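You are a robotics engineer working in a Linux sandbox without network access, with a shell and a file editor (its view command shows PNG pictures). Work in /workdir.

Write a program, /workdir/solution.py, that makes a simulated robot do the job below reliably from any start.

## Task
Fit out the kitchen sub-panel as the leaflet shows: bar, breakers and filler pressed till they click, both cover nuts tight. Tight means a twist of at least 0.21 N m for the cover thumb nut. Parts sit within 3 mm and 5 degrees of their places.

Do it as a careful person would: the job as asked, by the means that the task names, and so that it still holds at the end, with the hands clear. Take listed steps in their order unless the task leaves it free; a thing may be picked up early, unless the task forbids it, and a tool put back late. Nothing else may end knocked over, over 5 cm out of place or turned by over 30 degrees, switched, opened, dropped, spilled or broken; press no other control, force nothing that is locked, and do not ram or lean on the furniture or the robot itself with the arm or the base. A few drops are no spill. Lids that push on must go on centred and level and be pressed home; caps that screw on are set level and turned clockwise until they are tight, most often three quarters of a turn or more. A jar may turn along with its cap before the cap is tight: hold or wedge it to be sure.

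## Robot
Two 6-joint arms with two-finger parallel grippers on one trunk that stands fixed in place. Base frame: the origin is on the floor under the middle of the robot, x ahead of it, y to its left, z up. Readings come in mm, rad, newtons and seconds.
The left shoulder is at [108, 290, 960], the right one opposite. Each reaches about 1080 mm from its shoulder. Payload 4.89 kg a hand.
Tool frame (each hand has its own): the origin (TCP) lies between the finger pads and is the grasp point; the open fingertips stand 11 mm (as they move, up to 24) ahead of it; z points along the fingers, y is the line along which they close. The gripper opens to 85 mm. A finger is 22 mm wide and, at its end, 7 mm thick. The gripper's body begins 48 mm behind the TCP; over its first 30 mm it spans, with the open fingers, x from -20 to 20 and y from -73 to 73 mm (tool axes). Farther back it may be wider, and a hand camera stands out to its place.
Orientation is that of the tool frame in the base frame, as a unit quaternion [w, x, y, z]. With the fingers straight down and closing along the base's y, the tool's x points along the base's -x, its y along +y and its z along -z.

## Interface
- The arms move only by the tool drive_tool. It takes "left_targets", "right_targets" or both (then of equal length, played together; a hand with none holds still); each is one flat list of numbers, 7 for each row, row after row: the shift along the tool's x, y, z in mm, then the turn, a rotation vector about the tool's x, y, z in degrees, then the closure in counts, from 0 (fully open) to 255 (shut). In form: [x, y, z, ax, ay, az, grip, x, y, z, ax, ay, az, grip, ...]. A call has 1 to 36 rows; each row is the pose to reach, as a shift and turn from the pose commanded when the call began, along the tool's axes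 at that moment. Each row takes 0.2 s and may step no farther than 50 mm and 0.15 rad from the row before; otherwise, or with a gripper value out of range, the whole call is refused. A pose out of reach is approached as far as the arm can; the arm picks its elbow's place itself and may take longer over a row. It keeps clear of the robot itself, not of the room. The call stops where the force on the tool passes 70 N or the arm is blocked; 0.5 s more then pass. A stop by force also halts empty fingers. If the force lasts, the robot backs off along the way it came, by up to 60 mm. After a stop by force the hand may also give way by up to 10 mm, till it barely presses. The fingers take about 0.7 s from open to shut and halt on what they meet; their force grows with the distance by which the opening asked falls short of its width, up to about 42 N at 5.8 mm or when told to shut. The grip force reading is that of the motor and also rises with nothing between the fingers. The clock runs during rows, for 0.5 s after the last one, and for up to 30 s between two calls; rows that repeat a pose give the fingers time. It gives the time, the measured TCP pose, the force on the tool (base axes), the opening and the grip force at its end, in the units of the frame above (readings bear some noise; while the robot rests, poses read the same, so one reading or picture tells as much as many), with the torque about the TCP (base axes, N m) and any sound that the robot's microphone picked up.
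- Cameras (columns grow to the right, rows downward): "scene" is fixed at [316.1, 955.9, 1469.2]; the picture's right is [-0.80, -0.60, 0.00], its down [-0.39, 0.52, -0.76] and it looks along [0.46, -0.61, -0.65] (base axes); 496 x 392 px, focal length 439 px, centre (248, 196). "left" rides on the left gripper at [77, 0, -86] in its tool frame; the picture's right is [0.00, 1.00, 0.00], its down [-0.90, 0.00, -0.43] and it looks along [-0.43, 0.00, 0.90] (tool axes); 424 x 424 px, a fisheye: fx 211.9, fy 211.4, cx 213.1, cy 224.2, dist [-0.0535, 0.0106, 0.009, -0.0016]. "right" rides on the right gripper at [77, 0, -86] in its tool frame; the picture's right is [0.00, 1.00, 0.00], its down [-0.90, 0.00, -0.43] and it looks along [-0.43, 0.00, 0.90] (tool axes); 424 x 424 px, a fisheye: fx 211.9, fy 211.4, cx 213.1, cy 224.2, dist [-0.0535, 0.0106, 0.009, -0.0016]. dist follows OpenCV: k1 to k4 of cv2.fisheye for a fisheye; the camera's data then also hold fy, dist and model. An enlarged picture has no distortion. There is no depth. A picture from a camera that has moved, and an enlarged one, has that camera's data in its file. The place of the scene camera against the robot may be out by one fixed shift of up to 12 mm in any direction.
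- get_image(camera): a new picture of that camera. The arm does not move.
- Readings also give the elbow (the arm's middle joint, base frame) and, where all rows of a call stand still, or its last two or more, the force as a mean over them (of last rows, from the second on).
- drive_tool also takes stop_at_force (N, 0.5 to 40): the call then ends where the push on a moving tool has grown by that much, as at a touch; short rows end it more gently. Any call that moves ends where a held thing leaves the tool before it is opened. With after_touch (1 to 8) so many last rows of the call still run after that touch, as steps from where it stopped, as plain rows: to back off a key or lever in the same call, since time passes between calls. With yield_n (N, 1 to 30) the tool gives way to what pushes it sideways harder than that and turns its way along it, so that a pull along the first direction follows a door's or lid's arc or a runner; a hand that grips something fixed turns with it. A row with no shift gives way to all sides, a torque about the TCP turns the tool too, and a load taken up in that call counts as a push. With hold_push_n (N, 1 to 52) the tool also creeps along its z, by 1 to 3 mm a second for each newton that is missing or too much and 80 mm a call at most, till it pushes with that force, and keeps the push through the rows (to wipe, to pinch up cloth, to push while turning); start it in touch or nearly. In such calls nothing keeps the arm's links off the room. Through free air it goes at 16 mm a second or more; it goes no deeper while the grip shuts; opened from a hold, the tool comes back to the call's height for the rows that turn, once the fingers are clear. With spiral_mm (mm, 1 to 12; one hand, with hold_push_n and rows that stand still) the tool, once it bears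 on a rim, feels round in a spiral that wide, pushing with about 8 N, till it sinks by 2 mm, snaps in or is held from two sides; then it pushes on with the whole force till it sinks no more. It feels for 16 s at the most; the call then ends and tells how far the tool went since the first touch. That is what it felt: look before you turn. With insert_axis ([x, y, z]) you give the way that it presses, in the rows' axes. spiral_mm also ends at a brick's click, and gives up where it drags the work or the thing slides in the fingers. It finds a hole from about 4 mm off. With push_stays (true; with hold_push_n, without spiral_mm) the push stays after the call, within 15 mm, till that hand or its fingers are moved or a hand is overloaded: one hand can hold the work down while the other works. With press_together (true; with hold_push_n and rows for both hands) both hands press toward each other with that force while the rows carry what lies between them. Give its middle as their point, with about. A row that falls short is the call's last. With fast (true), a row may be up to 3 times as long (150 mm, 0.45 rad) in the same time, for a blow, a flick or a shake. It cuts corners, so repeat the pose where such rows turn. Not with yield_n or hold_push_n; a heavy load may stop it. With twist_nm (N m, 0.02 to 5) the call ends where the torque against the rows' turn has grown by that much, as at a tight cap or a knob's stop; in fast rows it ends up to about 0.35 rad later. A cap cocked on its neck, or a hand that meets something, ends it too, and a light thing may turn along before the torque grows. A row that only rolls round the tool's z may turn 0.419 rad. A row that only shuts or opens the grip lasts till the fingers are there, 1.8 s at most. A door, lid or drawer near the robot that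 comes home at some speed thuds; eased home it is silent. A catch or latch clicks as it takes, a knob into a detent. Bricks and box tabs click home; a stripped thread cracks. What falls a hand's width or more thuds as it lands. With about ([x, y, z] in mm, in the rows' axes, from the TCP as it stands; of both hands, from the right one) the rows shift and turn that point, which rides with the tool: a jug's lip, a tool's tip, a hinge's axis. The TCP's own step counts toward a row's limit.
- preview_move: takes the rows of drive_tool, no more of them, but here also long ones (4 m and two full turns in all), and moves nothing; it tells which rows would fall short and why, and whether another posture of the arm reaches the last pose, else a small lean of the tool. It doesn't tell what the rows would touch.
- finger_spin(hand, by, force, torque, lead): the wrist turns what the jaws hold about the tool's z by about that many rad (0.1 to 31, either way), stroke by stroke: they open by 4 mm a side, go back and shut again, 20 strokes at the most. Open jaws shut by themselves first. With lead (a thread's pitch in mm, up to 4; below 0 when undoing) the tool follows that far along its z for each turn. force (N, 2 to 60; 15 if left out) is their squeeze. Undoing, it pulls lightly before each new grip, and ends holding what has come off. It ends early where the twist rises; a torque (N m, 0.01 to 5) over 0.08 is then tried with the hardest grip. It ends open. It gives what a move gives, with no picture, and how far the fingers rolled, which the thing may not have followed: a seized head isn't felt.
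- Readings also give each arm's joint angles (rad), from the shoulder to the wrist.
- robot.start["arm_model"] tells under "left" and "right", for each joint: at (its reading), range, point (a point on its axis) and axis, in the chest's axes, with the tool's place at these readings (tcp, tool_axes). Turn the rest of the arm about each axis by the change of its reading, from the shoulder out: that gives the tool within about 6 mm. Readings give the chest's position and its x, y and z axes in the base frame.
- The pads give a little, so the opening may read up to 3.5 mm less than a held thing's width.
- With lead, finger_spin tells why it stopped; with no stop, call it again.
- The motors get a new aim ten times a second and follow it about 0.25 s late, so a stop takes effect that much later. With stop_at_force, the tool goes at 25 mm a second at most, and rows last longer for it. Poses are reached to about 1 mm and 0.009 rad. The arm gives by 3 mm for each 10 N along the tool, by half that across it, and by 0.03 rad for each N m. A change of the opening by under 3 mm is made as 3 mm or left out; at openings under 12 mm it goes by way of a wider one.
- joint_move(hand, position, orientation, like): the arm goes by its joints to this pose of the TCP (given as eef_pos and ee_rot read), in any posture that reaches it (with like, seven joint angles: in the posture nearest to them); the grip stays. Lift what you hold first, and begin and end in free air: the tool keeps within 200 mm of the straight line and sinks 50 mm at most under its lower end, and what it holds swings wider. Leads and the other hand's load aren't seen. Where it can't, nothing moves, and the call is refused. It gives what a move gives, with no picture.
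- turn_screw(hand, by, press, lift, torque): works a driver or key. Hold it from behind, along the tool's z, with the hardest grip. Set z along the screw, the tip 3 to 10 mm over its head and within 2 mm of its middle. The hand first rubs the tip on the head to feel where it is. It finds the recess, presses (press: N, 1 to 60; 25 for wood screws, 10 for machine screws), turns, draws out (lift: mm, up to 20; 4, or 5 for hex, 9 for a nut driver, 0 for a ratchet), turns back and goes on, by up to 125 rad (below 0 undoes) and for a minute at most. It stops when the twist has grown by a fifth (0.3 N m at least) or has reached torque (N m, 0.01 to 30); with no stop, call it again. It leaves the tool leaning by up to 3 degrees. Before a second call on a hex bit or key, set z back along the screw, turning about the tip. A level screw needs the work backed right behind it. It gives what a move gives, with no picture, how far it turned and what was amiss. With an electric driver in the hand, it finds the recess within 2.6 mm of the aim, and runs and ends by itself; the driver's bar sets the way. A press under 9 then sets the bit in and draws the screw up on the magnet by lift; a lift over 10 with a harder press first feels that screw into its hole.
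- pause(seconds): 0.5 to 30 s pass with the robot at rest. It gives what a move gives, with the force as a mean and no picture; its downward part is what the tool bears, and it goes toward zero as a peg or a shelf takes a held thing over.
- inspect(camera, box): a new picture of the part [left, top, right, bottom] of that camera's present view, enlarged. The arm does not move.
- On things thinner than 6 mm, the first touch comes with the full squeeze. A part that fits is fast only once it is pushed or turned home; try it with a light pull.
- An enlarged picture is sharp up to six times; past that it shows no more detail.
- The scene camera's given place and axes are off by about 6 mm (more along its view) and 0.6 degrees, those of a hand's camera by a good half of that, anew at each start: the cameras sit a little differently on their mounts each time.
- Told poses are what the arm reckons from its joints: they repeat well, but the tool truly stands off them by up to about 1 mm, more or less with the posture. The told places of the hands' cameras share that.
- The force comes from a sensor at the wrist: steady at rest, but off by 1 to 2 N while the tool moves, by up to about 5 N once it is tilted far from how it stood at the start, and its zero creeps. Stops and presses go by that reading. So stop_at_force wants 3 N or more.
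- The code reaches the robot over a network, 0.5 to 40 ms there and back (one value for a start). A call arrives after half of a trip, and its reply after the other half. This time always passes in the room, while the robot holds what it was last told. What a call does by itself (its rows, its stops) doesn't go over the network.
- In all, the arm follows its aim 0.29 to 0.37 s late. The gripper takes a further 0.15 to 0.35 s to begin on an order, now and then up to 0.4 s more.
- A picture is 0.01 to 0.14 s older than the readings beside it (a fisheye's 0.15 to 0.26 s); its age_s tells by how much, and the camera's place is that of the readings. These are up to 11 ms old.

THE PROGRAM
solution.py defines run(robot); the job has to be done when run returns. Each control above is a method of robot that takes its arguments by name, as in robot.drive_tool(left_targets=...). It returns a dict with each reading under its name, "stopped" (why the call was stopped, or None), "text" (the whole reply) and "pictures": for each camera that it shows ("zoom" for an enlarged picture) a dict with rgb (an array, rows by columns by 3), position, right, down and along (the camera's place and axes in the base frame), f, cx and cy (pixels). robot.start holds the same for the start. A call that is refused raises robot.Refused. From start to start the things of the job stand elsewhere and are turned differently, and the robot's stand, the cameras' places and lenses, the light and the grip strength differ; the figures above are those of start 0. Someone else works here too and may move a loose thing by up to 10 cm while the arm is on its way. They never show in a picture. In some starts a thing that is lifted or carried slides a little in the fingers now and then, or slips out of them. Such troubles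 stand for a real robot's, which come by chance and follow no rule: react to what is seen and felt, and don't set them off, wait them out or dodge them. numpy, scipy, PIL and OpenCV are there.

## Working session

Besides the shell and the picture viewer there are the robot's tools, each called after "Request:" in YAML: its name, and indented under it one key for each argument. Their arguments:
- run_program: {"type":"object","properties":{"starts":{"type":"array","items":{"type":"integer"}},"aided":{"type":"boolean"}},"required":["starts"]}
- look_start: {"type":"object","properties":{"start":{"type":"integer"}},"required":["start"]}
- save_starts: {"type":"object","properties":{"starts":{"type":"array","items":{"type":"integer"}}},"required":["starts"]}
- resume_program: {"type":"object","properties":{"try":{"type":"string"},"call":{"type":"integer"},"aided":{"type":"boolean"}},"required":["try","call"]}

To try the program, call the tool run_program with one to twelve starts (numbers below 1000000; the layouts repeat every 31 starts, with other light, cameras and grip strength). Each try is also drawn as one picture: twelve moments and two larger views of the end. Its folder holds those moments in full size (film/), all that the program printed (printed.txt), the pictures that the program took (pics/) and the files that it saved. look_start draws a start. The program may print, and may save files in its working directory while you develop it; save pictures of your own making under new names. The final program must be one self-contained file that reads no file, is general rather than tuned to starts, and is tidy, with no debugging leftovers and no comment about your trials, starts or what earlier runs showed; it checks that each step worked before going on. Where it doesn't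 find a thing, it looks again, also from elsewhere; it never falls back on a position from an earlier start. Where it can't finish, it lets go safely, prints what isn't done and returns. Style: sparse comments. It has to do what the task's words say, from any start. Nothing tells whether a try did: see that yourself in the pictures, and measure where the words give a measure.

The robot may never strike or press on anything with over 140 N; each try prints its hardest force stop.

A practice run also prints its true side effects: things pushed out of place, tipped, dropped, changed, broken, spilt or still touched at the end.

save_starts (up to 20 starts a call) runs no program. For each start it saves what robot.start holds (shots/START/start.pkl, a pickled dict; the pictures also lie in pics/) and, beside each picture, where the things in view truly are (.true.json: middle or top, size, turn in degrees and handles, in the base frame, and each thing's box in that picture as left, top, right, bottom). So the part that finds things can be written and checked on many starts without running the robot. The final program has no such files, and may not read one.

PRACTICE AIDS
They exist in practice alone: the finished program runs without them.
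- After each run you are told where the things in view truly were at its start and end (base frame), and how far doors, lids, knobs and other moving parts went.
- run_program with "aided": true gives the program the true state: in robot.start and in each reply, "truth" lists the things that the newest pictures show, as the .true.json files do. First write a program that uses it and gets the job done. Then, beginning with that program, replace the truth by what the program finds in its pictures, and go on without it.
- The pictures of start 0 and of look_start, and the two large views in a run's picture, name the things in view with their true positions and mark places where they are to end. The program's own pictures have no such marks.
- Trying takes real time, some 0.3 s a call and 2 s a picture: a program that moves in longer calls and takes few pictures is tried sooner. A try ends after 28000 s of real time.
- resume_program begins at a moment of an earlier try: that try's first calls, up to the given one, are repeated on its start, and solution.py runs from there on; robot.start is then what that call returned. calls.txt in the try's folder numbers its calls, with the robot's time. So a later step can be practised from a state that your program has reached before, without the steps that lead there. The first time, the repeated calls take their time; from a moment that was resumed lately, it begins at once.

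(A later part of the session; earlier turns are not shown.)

View /workdir/tmp/m.png

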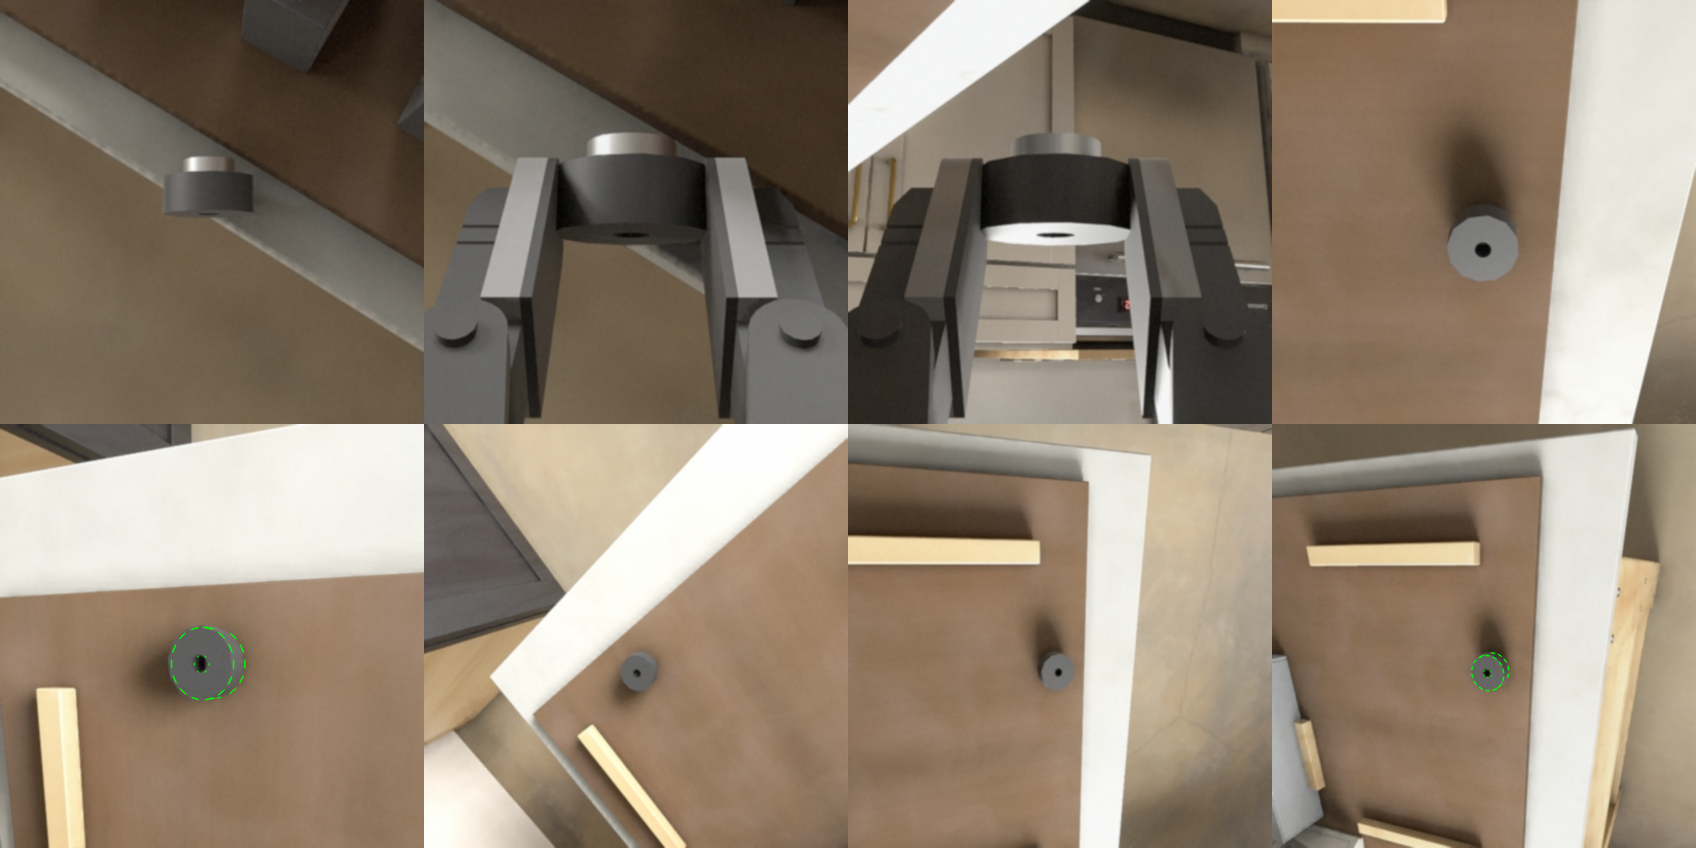

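```bash
cd /workdir; wc -l src/*.py; cat tmp/meddle.json; cat tmp/build.py; cat tmp/tr.sh; cat tmp/hooks.py
```

```text
   184 src/a_geom.py
    69 src/b_arm.py
    74 src/c_shape.py
   151 src/d_parts.py
   138 src/e_view.py
   219 src/f_hand.py
    99 src/g_fit.py
   217 src/h_find.py
   202 src/i_plan.py
   197 src/j_bench.py
   315 src/k_handle.py
   270 src/l_job.py
  2135 total
{"74": {"state": {"only": ["cover","nut"], "offset": [[2.5,0],[-1.5,2.5]]}},
 "75": {"state": {"only": ["cover","nut"], "offset": [[0,-3.5],[1.2,1.2]]}},
 "84": {"state": {"only": ["cover","nut"], "offset": [[-2,-2],[3,3]]}},
 "85": {"state": {"only": ["cover","nut"]}},
 "76": {"p": 0.6, "land": 0.25, "steps": ["breaker"]}, "77": {"p": 0.6, "land": 0.25, "steps": ["breaker"]}, "78": {"p": 0.6, "land": 0.25, "steps": ["breaker"]},
 "79": {"p": 0.5, "land": 0.1, "steps": [""]}, "80": {"p": 0.5, "land": 0.1, "else": 0.1, "steps": [""]},
 "81": {"p": 0.8, "n": 2, "land": 0.3, "steps": ["cover", "filler", "nut"]},
 "82": {"p": 0.8, "n": 2, "land": 0.3, "steps": ["cover", "filler", "nut"]},
 "83": {"p": 0.3, "n": 2, "else": 0.3, "land": 0.1, "steps": ["bar", "filler", "nut"]}}
"""build.py [dev]: concatenates src into solution.py"""
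import sys,glob,re
dev='dev' in sys.argv
out=[]
for f in sorted(glob.glob('/workdir/src/*.py')):
    for l in open(f):
        if '#DEV' in l and (not dev or re.match(r'from [a-z]_\w+ import \*',l)): continue
        out.append(l)
open('/workdir/solution.py','w').write(''.join(out).rstrip()+'\n')
print(len(out),'lines')
#!/bin/bash
# tr.sh dir [from-pattern] : events only
f=/workdir/runs/$1/trace.txt
sed -n "/${2:-^STEP}/,\$p" $f | grep -v "^   #\|  recheck [^*]*$\|  hunt\|^shut" | cut -c1-150
import numpy as np, pickle, cv2, os
LOG=[]; VIEWS=[]; STATE={'tag':'', 'file':None,'echo':False}
def note(*a):
    s=' '.join(np.array2string(x,precision=2,suppress_small=True) if isinstance(x,np.ndarray) else ('%.2f'%x if isinstance(x,float) else str(x)) for x in a)
    if STATE['echo']: print(s)
    else:
        with open('trace.txt','a') as f: f.write(s+'\n')
N=[0]
def trace(control,args,r):
    N[0]+=1
    if STATE.pop('dropped',0): r['stopped']='sim: the held thing left the tool'
    h='right' if 'right_targets' in args or args.get('hand')=='right' else 'left'
    rows=len(args.get(h+'_targets',[]))//7
    opts={k:v for k,v in args.items() if not k.endswith('targets')}
    extra=[l for l in r['text'].split('\n') if not l.startswith(('left_','right_','chest','time','left joints','right joints','stops so far','hardest'))]
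    note('   #%d %s %s%d t%.0f'%(N[0],control[:5],h[0],rows,r['time']),opts or '',r[h+'_eef_pos'],'F',r[h+'_force'],*(['T',r[h+'_ft_torque'],r[h+'_joint angles'][6]] if 'twist_nm' in args or control[0]=='f' else []),'w',r[h+'_grip_width'],r[h+'_gripper_force'],'STOP '+str(r['stopped']).replace('the force on the tool changed by as much as was asked; the commanded pose now lies on the row\'s line, as far along as the tool','force') if r['stopped'] else '',[e for e in extra if not e.startswith('stopped in row')] or '')
def keep(reply,hand):
    N[0]+=1
    z=dict(reply['pictures']['zoom']); z['png']=cv2.imencode('.png',np.asarray(z.pop('rgb'),np.uint8))[1]
    z.update(T=hand.T,camera=hand.camera,w=hand.width,truth=reply.get('truth'),tag=STATE['tag'],n=N[0],mount=hand.mount.copy(),grey=hand.grey.copy())
    with open('views.pkl','ab') as f: pickle.dump(z,f)
def load(path):
    out=[]
    with open(path,'rb') as f:
        while True:
            try: z=pickle.load(f)
            except EOFError: return out
            z['rgb']=cv2.imdecode(z.pop('png'),1); out.append(z)
import json,zlib
ALL=json.load(open('/workdir/tmp/meddle.json')); CFG=ALL.get(os.getcwd().split('start')[-1],ALL.get('all',{}))
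STATE.update(CFG.get('state',{}))
RNG=np.random.default_rng(zlib.crc32(os.getcwd().encode()))
DROPS={}
def meddle(hand,rows,options):
    """simulated slip: opens the fingers part way through a carry"""
    if not CFG.get('p') or not len(hand.load) or len(rows)<10 or hand.closure<255: return rows
    step=STATE.get('step','')
    if DROPS.get(step,0)>=CFG.get('n',1) or not any(k in step for k in CFG['steps']): return rows
    if STATE.get('bringing') is not None and not options:
        B=np.linalg.inv(STATE['bringing'])@hand.aimed
        ks=[i for i,r in enumerate(rows[:-3]) if np.all(np.abs((B[:3,:3]@r[:3]+B[:3,3])[:2])<CFG.get('over',(115,175)))]
        p=CFG['p']
    elif options.get('stop_at_force')==5:
        ks=list(range(1,int(len(rows)*.6))); p=CFG.get('land',0); options.clear() if False else 0
    elif not options: ks=list(range(2,len(rows)-3)); p=CFG.get('else',0)
    else: return rows
    if not ks or RNG.random()>p: return rows
    DROPS[step]=DROPS.get(step,0)+1
    k=min(int(RNG.choice(ks)),26)
    c=max(0,int((85.2-hand.width-12)*3))
    note('DROP',step,k,len(rows),options)
    STATE['dropped']=1
    return list(rows[:k+1])+[tuple(rows[k][:6])+(c,)]*5+[rows[k]]*4
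def snapshot(bench,tag):
    with open('states.pkl','ab') as f:
        pickle.dump(dict(n=N[0],tag=tag,box=bench.box.T,loose=[(t.kind.name,t.T) for t in bench.loose],fitted=[(t.kind.name,t.T) for t in bench.fitted]),f)
```

```bash
cd /workdir; cat src/a_geom.py src/b_arm.py src/c_shape.py src/d_parts.py
```

```text
"""Fits out the kitchen sub-panel: neutral bar, breakers, cover, filler plate, thumb nuts.

Lengths are in mm, angles in degrees unless named otherwise, poses are 4x4 matrices in the base frame.
"""
import collections
import contextlib
import functools
import itertools

import cv2
import numpy as np
from scipy.spatial.transform import Rotation

EX, EY, EZ = np.eye(3)
norm = np.linalg.norm


import sys; sys.path.insert(0, '/workdir/tmp'); from hooks import trace, keep, note, meddle, snapshot, STATE  #DEV
class Trouble(Exception):
    """A step did not work out. cost tells how much of the patience for that step it uses up."""

    def __init__(self, what, cost=1):
        super().__init__(what)
        self.cost = cost


# ---------------------------------------------------------------- poses

def pose(p=(0, 0, 0), R=None):
    T = np.eye(4)
    T[:3, 3] = p
    if R is not None:
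        T[:3, :3] = R
    return T


def shift(x=0.0, y=0.0, z=0.0):
    return pose((x, y, z))


def rotation(vector):
    return cv2.Rodrigues(np.asarray(vector, float))[0]


def rotvec(R):
    return Rotation.from_matrix(R[:3, :3]).as_rotvec()


def turn(axis, angle):
    return pose(R=rotation(np.asarray(axis, float) * np.radians(angle)))


def inv(T):
    R = T[:3, :3].T
    return pose(-R @ T[:3, 3], R)


def apply(T, points):
    return np.asarray(points, float) @ T[:3, :3].T + T[:3, 3]


def unit(v):
    return v / (norm(v, axis=-1, keepdims=True) + 1e-12)


def cross(a, b):
    return np.array([a[1] * b[2] - a[2] * b[1], a[2] * b[0] - a[0] * b[2], a[0] * b[1] - a[1] * b[0]])


def frame(p, z, x):
    z = unit(np.asarray(z, float))
    x = unit(x - z * (x @ z))
    return pose(p, np.column_stack([x, cross(z, x), z]))


def angle_between(a, b):
    return np.degrees(np.arccos(np.clip(a @ b / (norm(a) * norm(b)), -1, 1)))


def gap(A, B):
    """Distance and angle between two poses."""
    cos = (np.sum(A[:3, :3] * B[:3, :3]) - 1) / 2
    return norm(A[:3, 3] - B[:3, 3]), np.degrees(np.arccos(np.clip(cos, -1, 1)))


def within(A, B, distance, angle):
    return bool(np.all(np.less(gap(A, B), (distance, angle))))


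def heading(T):
    return np.degrees(np.arctan2(T[1, 0], T[0, 0]))


def blend(A, B, s):
    R = rotation(rotvec(A)) @ rotation(s * rotvec(A[:3, :3].T @ B[:3, :3]))
    return pose(A[:3, 3] + s * (B[:3, 3] - A[:3, 3]), R)


DOWN = turn(EY, 180)


class Boxes:
    """A set of oriented boxes: middles c, axes R (as columns), half sizes h."""

    def __init__(self, c=(), R=(), h=()):
        self.c = np.reshape(np.asarray(c, float), (-1, 3))
        self.R = np.reshape(np.asarray(R, float), (-1, 3, 3))
        self.h = np.reshape(np.asarray(h, float), (-1, 3))

    @classmethod
    def spans(cls, rows):
        a = np.array([r[:6] for r in rows], float).reshape(-1, 3, 2)
        return cls(a.mean(2), np.tile(np.eye(3), (len(a), 1, 1)), np.abs(a[:, :, 1] - a[:, :, 0]) / 2)

    @classmethod
    def rod(cls, a, b, side, half):
        T = frame((a + b) / 2, b - a, side)
        return cls(T[:3, 3], T[:3, :3], (half[0], half[1], norm(b - a) / 2))

    @classmethod
    def join(cls, sets):
        sets = list(sets) or [cls()]
        return cls(*(np.concatenate([getattr(s, k) for s in sets]) for k in "cRh"))

    def __add__(self, other):
        return Boxes.join([self, other])

    def __len__(self):
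        return len(self.c)

    def __getitem__(self, i):
        return Boxes(self.c[i], self.R[i], self.h[i])

    def at(self, T):
        return Boxes(apply(T, self.c), T[:3, :3] @ self.R, self.h)

    def grown(self, by):
        return Boxes(self.c, self.R, np.maximum(self.h + by, 0.01))

    def corners(self):
        signs = np.array(list(itertools.product((-1, 1), repeat=3)))
        return (self.c[:, None] + (signs * self.h[:, None]) @ self.R.transpose(0, 2, 1)).reshape(-1, 3)

    def extents(self):
        return (np.abs(self.R) @ self.h[:, :, None])[:, :, 0]

    def clearance(self, other, far=15.0):
        """Least separation from the other boxes, at most far; below 0 where they overlap."""
        d = other.c[None] - self.c[:, None]
        i, j = np.nonzero((np.abs(d) - self.extents()[:, None] - other.extents()[None]).max(2) < far)
        if not len(i):
            return far
        A, B = self.R[i].transpose(0, 2, 1), other.R[j].transpose(0, 2, 1)
        edge = np.cross(A[:, :, None], B[:, None]).reshape(-1, 9, 3)
        axes = np.concatenate([A, B, edge], 1)
        size = norm(axes, axis=2)
        apart = (np.abs(axes @ d[i, j][:, :, None]) - np.abs(axes @ self.R[i]) @ self.h[i][:, :, None]
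                 - np.abs(axes @ other.R[j]) @ other.h[j][:, :, None])[:, :, 0]
        return min(far, np.where(size > 1e-3, apart / (size + 1e-12), -1e9).max(1).min())

    def cast(self, eye, rays):
        """For each ray from the eye: after how many of its lengths it meets a box (inf for never), and which."""
        if not len(self) or not len(rays):
            return np.full(len(rays), np.inf), np.zeros(len(rays), int)
        middle = unit(unit(rays).mean(0))
        spread = np.arccos(np.clip((unit(rays) @ middle).min(), -1, 1))
        reach = norm(self.c - eye, axis=1)
        cone = np.arcsin(np.minimum(norm(self.h, axis=1) / reach, 1))
        off = np.arccos(np.clip((self.c - eye) @ middle / reach, -1, 1))
        index = np.nonzero((off < spread + cone) | (cone > 1.57) | (off == off.min()))[0]
        near = self[index]
        o = (eye - near.c)[:, None] @ near.R
        d = rays @ near.R + 1e-9
        t0, t1 = (-near.h[:, None] - o) / d, (near.h[:, None] - o) / d
        lo, hi = np.minimum(t0, t1), np.maximum(t0, t1)
        enter = np.maximum(np.maximum(lo[..., 0], lo[..., 1]), lo[..., 2])
        leave = np.minimum(np.minimum(hi[..., 0], hi[..., 1]), hi[..., 2])
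        enter = np.where((enter < leave) & (leave > 0), enter, np.inf)
        return enter.min(0), index[enter.argmin(0)]

    def hide(self, eye, points):
        return self.cast(eye, points - eye)[0] < 1


from a_geom import *  #DEV
# ---------------------------------------------------------------- the arms

class Kinematics:
    """Closed-form kinematics of one arm, elbow up and wrist outward."""

    def __init__(self, model, chest):
        p = np.array(model["point"])
        normal, tool = np.array(model["axis"][1]), np.array(model["tool_axes"][2])
        self.side = np.sign(p[0, 1])
        self.base = p[0] + chest
        self.upper, self.fore = norm(cross(p[3] - p[1], normal)), norm(cross(p[4] - p[3], normal))
        self.offset = (p[5] - p[0]) @ normal
        self.wrist = abs((p[6] - p[5]) @ np.array(model["axis"][5]))
        self.hand = (np.array(model["tcp"]) - p[5]) @ tool
        self.range = np.array(model["range"])[[0, 1, 3, 4, 5, 6]]

    def solve(self, T, spare=6.0):
        """Joint angles (rad) for a tool pose with some reach to spare, or None. Below 0, limits are eased."""
        z = T[:3, 2]
        W = T[:3, 3] - self.hand * z - self.base
        r = np.hypot(W[0], W[1])
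        if r < abs(self.offset) + 60:
            return None
        phi = np.arctan2(W[1], W[0]) - np.arcsin(self.offset / r)
        u, n = np.array([np.cos(phi), np.sin(phi), 0]), np.array([-np.sin(phi), np.cos(phi), 0])
        if abs(z @ n) > 0.94:
            return None
        e = unit(cross(z, n))
        out, up = (W - self.wrist * e) @ u, W[2] - self.wrist * e[2]
        d = np.hypot(out, up)
        if not (100 if spare < 0 else 250) < d < self.upper + self.fore - spare:
            return None
        elbow = np.arccos(min((d * d - self.upper ** 2 - self.fore ** 2) / (2 * self.upper * self.fore), 1))
        lift = np.arctan2(out, up) - np.arctan2(self.fore * np.sin(elbow), self.upper + self.fore * np.cos(elbow))
        pitch = lift + elbow - np.arctan2(-e[2], e @ u)
        roll = np.arctan2(-cross(e, T[:3, 0]) @ z, -e @ T[:3, 0])
        q = np.array([-self.side * phi, lift, elbow, pitch, np.pi / 2 + self.side * np.arcsin(z @ n), -self.side * roll])
        return q if spare < 0 or np.all((q > self.range[:, 0] + 0.04) & (q < self.range[:, 1] - 0.04)) else None

    def chain(self, q):
        """Tool pose, the arm plane's normal and the places of the joints."""
        phi = -self.side * q[0]
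        u, n = np.array([np.cos(phi), np.sin(phi), 0]), np.array([-np.sin(phi), np.cos(phi), 0])
        elbow = self.base + self.upper * (u * np.sin(q[1]) + EZ * np.cos(q[1]))
        first = elbow + self.fore * (u * np.sin(q[1] + q[2]) + EZ * np.cos(q[1] + q[2]))
        a = q[1] + q[2] - q[3]
        e = u * np.cos(a) - EZ * np.sin(a)
        second = first + self.offset * n
        third = second + self.wrist * e
        lean = self.side * (q[4] - np.pi / 2)
        z = cross(n, e) * np.cos(lean) + n * np.sin(lean)
        x = -e * np.cos(q[5]) + self.side * cross(z, e) * np.sin(q[5])
        return frame(third + self.hand * z, z, x), n, e, (elbow, first, second, third)

    def links(self, q):
        T, n, e, (elbow, first, second, third) = self.chain(q)
        out = n * np.sign(self.offset)
        return Boxes.join([Boxes.rod(elbow, first, n, (48, 48)),
                           Boxes.rod(first - 62 * out, second, e, (42, 42)),
                           Boxes.rod(second - 62 * e, third, n, (42, 42)),
                           Boxes.rod(third - 62 * T[:3, 2], third + 100 * T[:3, 2], e, (42, 42))])


def fingertip(width):
    """How far the fingertips stand ahead of the TCP at an opening."""
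    return np.sqrt(57.5 ** 2 - (width / 2 - 5.7) ** 2) - 33


from b_arm import *  #DEV
# ---------------------------------------------------------------- shapes

class Edges:
    """Short pieces of a shape's edges.

    p is a piece's middle, t its half span, n and m are the normals of the faces that meet there,
    light points to the brighter side where that is known, and rim pieces show only in outline.
    """

    def __init__(self, piece=7.0):
        self.rows, self.piece = [], piece

    def line(self, a, b, n, m=None, light=(0, 0, 0), rim=0):
        a, b = np.asarray(a, float), np.asarray(b, float)
        count = max(1, round(norm(b - a) / self.piece))
        t = (b - a) / count
        for i in range(count):
            self.rows.append((a + t * (i + 0.5), t / 2, n, n if m is None else m, light, (rim,) * 3))
        return self

    def polygon(self, corners, light=0):
        corners = np.asarray(corners, float)
        for a, b in zip(corners, np.roll(corners, 1, 0)):
            inward = unit(cross(EZ, b - a))
            self.line(a, b, EZ, light=light * inward * np.sign(inward @ (corners.mean(0) - a)))
        return self

    def patch(self, x0, x1, y0, y1, z, light=0):
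        return self.polygon([(x0, y0, z), (x1, y0, z), (x1, y1, z), (x0, y1, z)], light)

    def block(self, *span, foot=True, bevel=0.0):
        s = np.reshape(span[:6], (3, 2))
        for k, i, j in itertools.product(range(3), range(2), range(2)):
            u, v = (k + 1) % 3, (k + 2) % 3
            a, b = np.zeros((2, 3))
            a[[k, u, v]], b[[k, u, v]] = (s[k, 0], s[u, i], s[v, j]), (s[k, 1], s[u, i], s[v, j])
            n, m = np.eye(3)[u] * (2 * i - 1), np.eye(3)[v] * (2 * j - 1)
            low = min(n[2], m[2]) < 0
            if foot or not low:
                inset = 0 if low else 0.25 * bevel * (n + m)
                self.line(a - inset, b - inset, n, m, rim=bevel > 0 and not low)
        return self

    def prism(self, outline, half):
        """An outline of (x, z) that runs clockwise, drawn out along y."""
        corners = np.insert(np.asarray(outline, float), 1, 0, 1)
        normals = unit(np.cross(np.diff(corners, axis=0), EY))
        for a, b, n, before in zip(corners, corners[1:], normals, [EX * np.sign(corners[0, 0]), *normals]):
            self.line(a - half * EY, a + half * EY, n, before)
            for side in (EY, -EY):
                self.line(a + half * side, b + half * side, n, side)
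        return self.line(corners[-1] - half * EY, corners[-1] + half * EY, normals[-1], EX * np.sign(corners[-1, 0]))

    def ring(self, centre, axis, radius, count=6, light=0, wall=False):
        T = frame(centre, axis, EX if abs(axis[0]) < 0.5 else EY)
        for a in np.arange(count) * 2 * np.pi / count:
            out = T[:3, :2] @ (np.cos(a), np.sin(a))
            self.rows.append((centre + out * radius, cross(axis, out) * radius * min(np.pi / count, 0.2), axis,
                              out if wall else axis, -light * out, (0, 0, 0)))
        return self

    def wall(self, x, y, z0, z1, radius):
        for a in np.arange(24) * 15.0:
            out, n, m = (turn(EZ, a + d)[:3, 0] for d in (0, -7.5, 7.5))
            self.line((x, y, z0) + out * radius, (x, y, z1) + out * radius, n, m, rim=1)
        return self

    def done(self):
        self.p, self.t, self.n, self.m, self.light, rim = np.array(self.rows, float).transpose(1, 0, 2)
        self.rim = rim[:, 0] > 0
        return self


from c_shape import *  #DEV
# ---------------------------------------------------------------- the parts
# A part's frame is the one it has when fitted: x to the back of the box, y to the left, z up from its foot.

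PITCH = 25.4
LEAFLET = (("40", 0.5), ("GF", 2), ("20", 3), ("15", 4), ("GF", 5), ("20", 7), ("20", 8), ("15", 9))
FILLER_SLOT = 6
STUDS = ((45, 132), (45, -132))


def slot_y(slot):
    return (4.5 - slot) * PITCH


class Grasp:
    """G is the tool's pose in the part's frame. A rough grasp does not lie flat on the part's faces."""

    def __init__(self, G, width, merit=0.0, rough=False):
        self.G, self.width, self.merit, self.rough = G, width, merit, rough


def from_above(width, tip, x=0.0, ys=(0,), yaws=(90, -90)):
    return [Grasp(shift(x, y, tip + fingertip(width)) @ turn(EZ, yaw) @ DOWN, width) for y in ys for yaw in yaws]


class Kind:
    """A sort of thing.

    paints are (box, tone), the most telling first; pinches are (closing axis, box to pinch);
    rests are the directions that can point up; twins are turns after which it looks much the same;
    holds are the grasps that it is fitted with; tell is a dark box that shows which way round it is.
    """

    def __init__(self, name, spans, edges, paints=(), pinches=(), rests=(), twins=(), holds=(), tell=None):
        self.name, self.pinches, self.twins, self.holds = name, pinches, twins, holds
        self.solid, self.edges = Boxes.spans(spans), edges.done()
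        corners = self.solid.corners()
        self.middle, self.radius = (corners.max(0) + corners.min(0)) / 2, norm(np.ptp(corners, axis=0)) / 2
        self.rests = [frame((0, 0, 0), up, EX if abs(up[0]) < 0.5 else EY).T for up in rests]
        spots = [(p, n, tone) for span, tone in paints for p, n in face_spots(span)
                 if not (np.abs(p + n - self.solid.c) < self.solid.h + 0.5).all(1).any()]
        if spots:
            self.spots, self.normals, self.tones = (np.array(column) for column in zip(*spots))
            self.colour = paints[0][1]
            self.telling = np.array([tell is not None and np.all(np.abs(p - tell.c) < tell.h + 0.1) for p in self.spots])
            self.marks = [(Boxes.spans([span]), tone) for span, tone in paints[:1 if self.colour == GREY else 2]]

    def resting(self, rest, yaw=0.0):
        """Its pose on the plane z = 0, with its middle over the origin."""
        T = turn(EZ, yaw) @ rest
        middle = apply(T, self.middle)
        return shift(-middle[0], -middle[1], -self.solid.at(T).corners()[:, 2].min()) @ T


def face_spots(span):
    s = np.reshape(span, (3, 2))
    grid = [lo + (hi - lo) * (np.arange(n) + 0.5) / n for lo, hi in s for n in [int(np.sqrt((hi - lo) / 2.8) + 0.1)]]
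    for k, i in itertools.product(range(3), range(2)):
        for p in itertools.product(*(grid[j] if j != k else [s[k, i]] for j in range(3))):
            yield np.array(p), np.eye(3)[k] * (2 * i - 1)


GREY, WHITE, DARK, RED, GREEN, BLUE = range(6)


def make_breaker(name, colour, half):
    body, cap = (-37, 37, -half, half, 0, 44), (-22, 22, -half, half, 44, 60)
    toggle = (4, 12, 6 - half, half - 6, 60, 69)
    edges = Edges(9).block(*body).block(*cap, bevel=1.5).block(*toggle, bevel=1.2)
    pinches = [(0, cap), (0, body), (1, (-30, 30, -half, half, 6, 44)), (1, cap), (2, (-22, 2, -half, half, 0, 60))]
    return Kind(name, [body, cap, toggle], edges, [(cap, colour), (body, DARK), (toggle, DARK)], pinches,
                [EZ, EY, -EY, EX, -EX], [turn(EZ, 180)], from_above(44, 46, ys=(0, -4)),
                Boxes.spans([(4, 12, 6 - half, half - 6, 61, 69)]))


def make_bar():
    body = (-6, 6, -65, 65, 0, 20)
    edges = Edges(12).block(*body)
    for side, k in itertools.product((-1, 1), range(10)):
        edges.ring(np.array([6 * side, (k - 4.5) * 12, 11.2]), side * EX, 2.86, 4, -1)
    for k in range(10):
        edges.ring(np.array([0, (k - 4.5) * 12, 20.3]), EZ, 3.8, 4)
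    middle = (-6, 6, -50, 50, 0, 20)
    return Kind("bar", [body], edges, [(body, GREY)], [(0, middle), (2, middle)], [EZ, EX, -EX, -EZ],
                [shift(z=10) @ turn(EY, a) @ shift(z=-10) for a in (-10, 10, *range(20, 360, 20))]
                + [shift(y=y) for y in (-24, -12, 12, 24)], from_above(12, 11, ys=(0, -10, 10, -20, 20)))


def make_filler():
    plug, flange = (-22.4, 22.4, -12.1, 12.1, 0, 9), (-27.2, 27.2, -12.1, 12.1, 9, 12)
    knob, stem = (-8, 8, -12, 12, 12, 30), (-8, 8, -12, 12, 0, 30)
    right = [(8, 12), (27.2, 12), (27.2, 9), (22.4, 9), (22.4, 0)]
    edges = Edges(8).prism(right + [(-x, z) for x, z in right[::-1]], 12.1).block(*knob, foot=False, bevel=1.5)
    return Kind("filler", [plug, flange, knob], edges, [(flange, GREY), (plug, GREY), (knob, GREY)],
                [(0, knob), (1, stem), (2, stem)], [EZ, EY, -EY, -EZ], holds=from_above(16, 14))


def make_nut():
    edges = Edges().wall(0, 0, 5, 16, 13.5).wall(0, 0, 0, 5, 8)
    edges.ring(16 * EZ, EZ, 13.4, 14, wall=True).ring(5 * EZ, -EZ, 13.4, 14, wall=True).ring(0 * EZ, -EZ, 8, 10, wall=True)
    edges.ring(16 * EZ, EZ, 3.2, 6, -1).ring(0 * EZ, -EZ, 3.2, 6, -1)
    spans = [(-13, 13, -4, 4, 5, 16), (-4, 4, -13, 13, 5, 16), (-9.6, 9.6, -9.6, 9.6, 5, 16), (-6, 6, -6, 6, 0, 5)]
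    return Kind("nut", spans, edges, [(spans[2], DARK)], [(0, (-13.4, 13.4, -4, 4, 4, 16))], [EZ, EY, -EY, -EZ],
                [shift(z=21) @ turn(EX, 180)], from_above(26.8, 5, yaws=range(0, 360, 30)))


def make_cover():
    handle = (12.3, 26.3, -30, 30, 3, 28)
    edges = Edges(14).patch(-95, 95, -155, 155, 3).patch(-55.7, -9.8, -128, 128, 3)
    edges.patch(49, 75, -75, 75, 3, 1).block(*handle, bevel=1.5)
    for x, y in STUDS:
        edges.ring(np.array([x, y, 3]), EZ, 3.75, 8)
    spans = [handle, (-95, -55.7, -155, 155, 0, 3), (-9.8, 95, -155, 155, 0, 3),
             (-56, -9, 128, 155, 0, 3), (-56, -9, -155, -128, 0, 3), (49, 75, -75, 75, 0, 3.1)]
    return Kind("cover", spans, edges, [(span, GREY) for span in spans[:3]], rests=[EZ], holds=from_above(14, 5, 19.3))


def make_box():
    edges = Edges(8)
    for name, slot in LEAFLET:
        half = (PITCH if name == "40" else PITCH / 2) - 0.9
        edges.patch(14, 31, slot_y(slot) - half, slot_y(slot) + half, 22.7, 1)
    for x, y in STUDS:
        edges.wall(x, y, 62, 73, 3).ring(np.array([x, y, 74]), EZ, 3, 8, wall=True)
        edges.polygon([(x + 8.1 * np.cos(a), y + 8.1 * np.sin(a), 58) for a in np.arange(6) * np.pi / 3], 1)
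    edges.piece = 12
    holder = (46, 70, -72, 72, 3, 27)
    edges.block(*holder, foot=False).patch(51.4, 64.6, -65.5, 65.5, 27)
    spans = [(-95, -92, -155, 155, 0, 58), (92, 95, -155, 155, 0, 58), (-95, 95, 152, 155, 0, 58),
             (-95, 95, -155, -152, 0, 58), (-95, 95, -155, 155, 0, 3), (-78, 32, -132, 132, 0, 12), holder,
             (-77, -70, -131, 131, 0, 21), (5, 14, -131, 131, 0, 21)]
    spans += [span for y in slot_y(np.arange(10))
              for span in ((14, 32, y - PITCH / 2, y + PITCH / 2, 0, 22), (-25, -7, y - 1, y + 1, 0, 23))]
    spans += [(x - r, x + r, y - r, y + r, 0, top) for x, y in STUDS for r, top in ((6, 57), (2, 74))]
    return Kind("box", spans, edges)


KINDS = {k.name: k for k in (make_breaker("40", GREEN, 24.9), make_breaker("GF", WHITE, 12.2),
                             make_breaker("20", RED, 12.2), make_breaker("15", BLUE, 12.2),
                             make_bar(), make_filler(), make_nut(), make_cover(), make_box())}

# What is fixed round the box, in its frame: board, table, leaflet, wooden stops, whatever lies beside the board.
BOARD = (-225.5, 309.5, -410, 410, -9, 0)
FIXTURES = (Boxes.spans([BOARD, (-290, 420, -900, 700, -700, -9)])
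            + Boxes.rod(np.array([112, 0, 0]), np.array([305, 0, 265]), EY, (212, 4))
            + Boxes.spans([(-175, -165, -50, -10, 0, 8), (-178, -162, 19, 31, 0, 8), (-178, -162, -91, -79, 0, 8),
                           (-60, 60, 156, 170, 0, 14), (-60, 60, -170, -156, 0, 14), (81, 95, 216, 370, 0, 12),
                           (-189, -174, 216, 370, 0, 12), (-280, 160, -800, -428, -9, 32)]))
CLUTTER = Boxes.spans([(-270, 200, -430, 430, 0, 72)])
```

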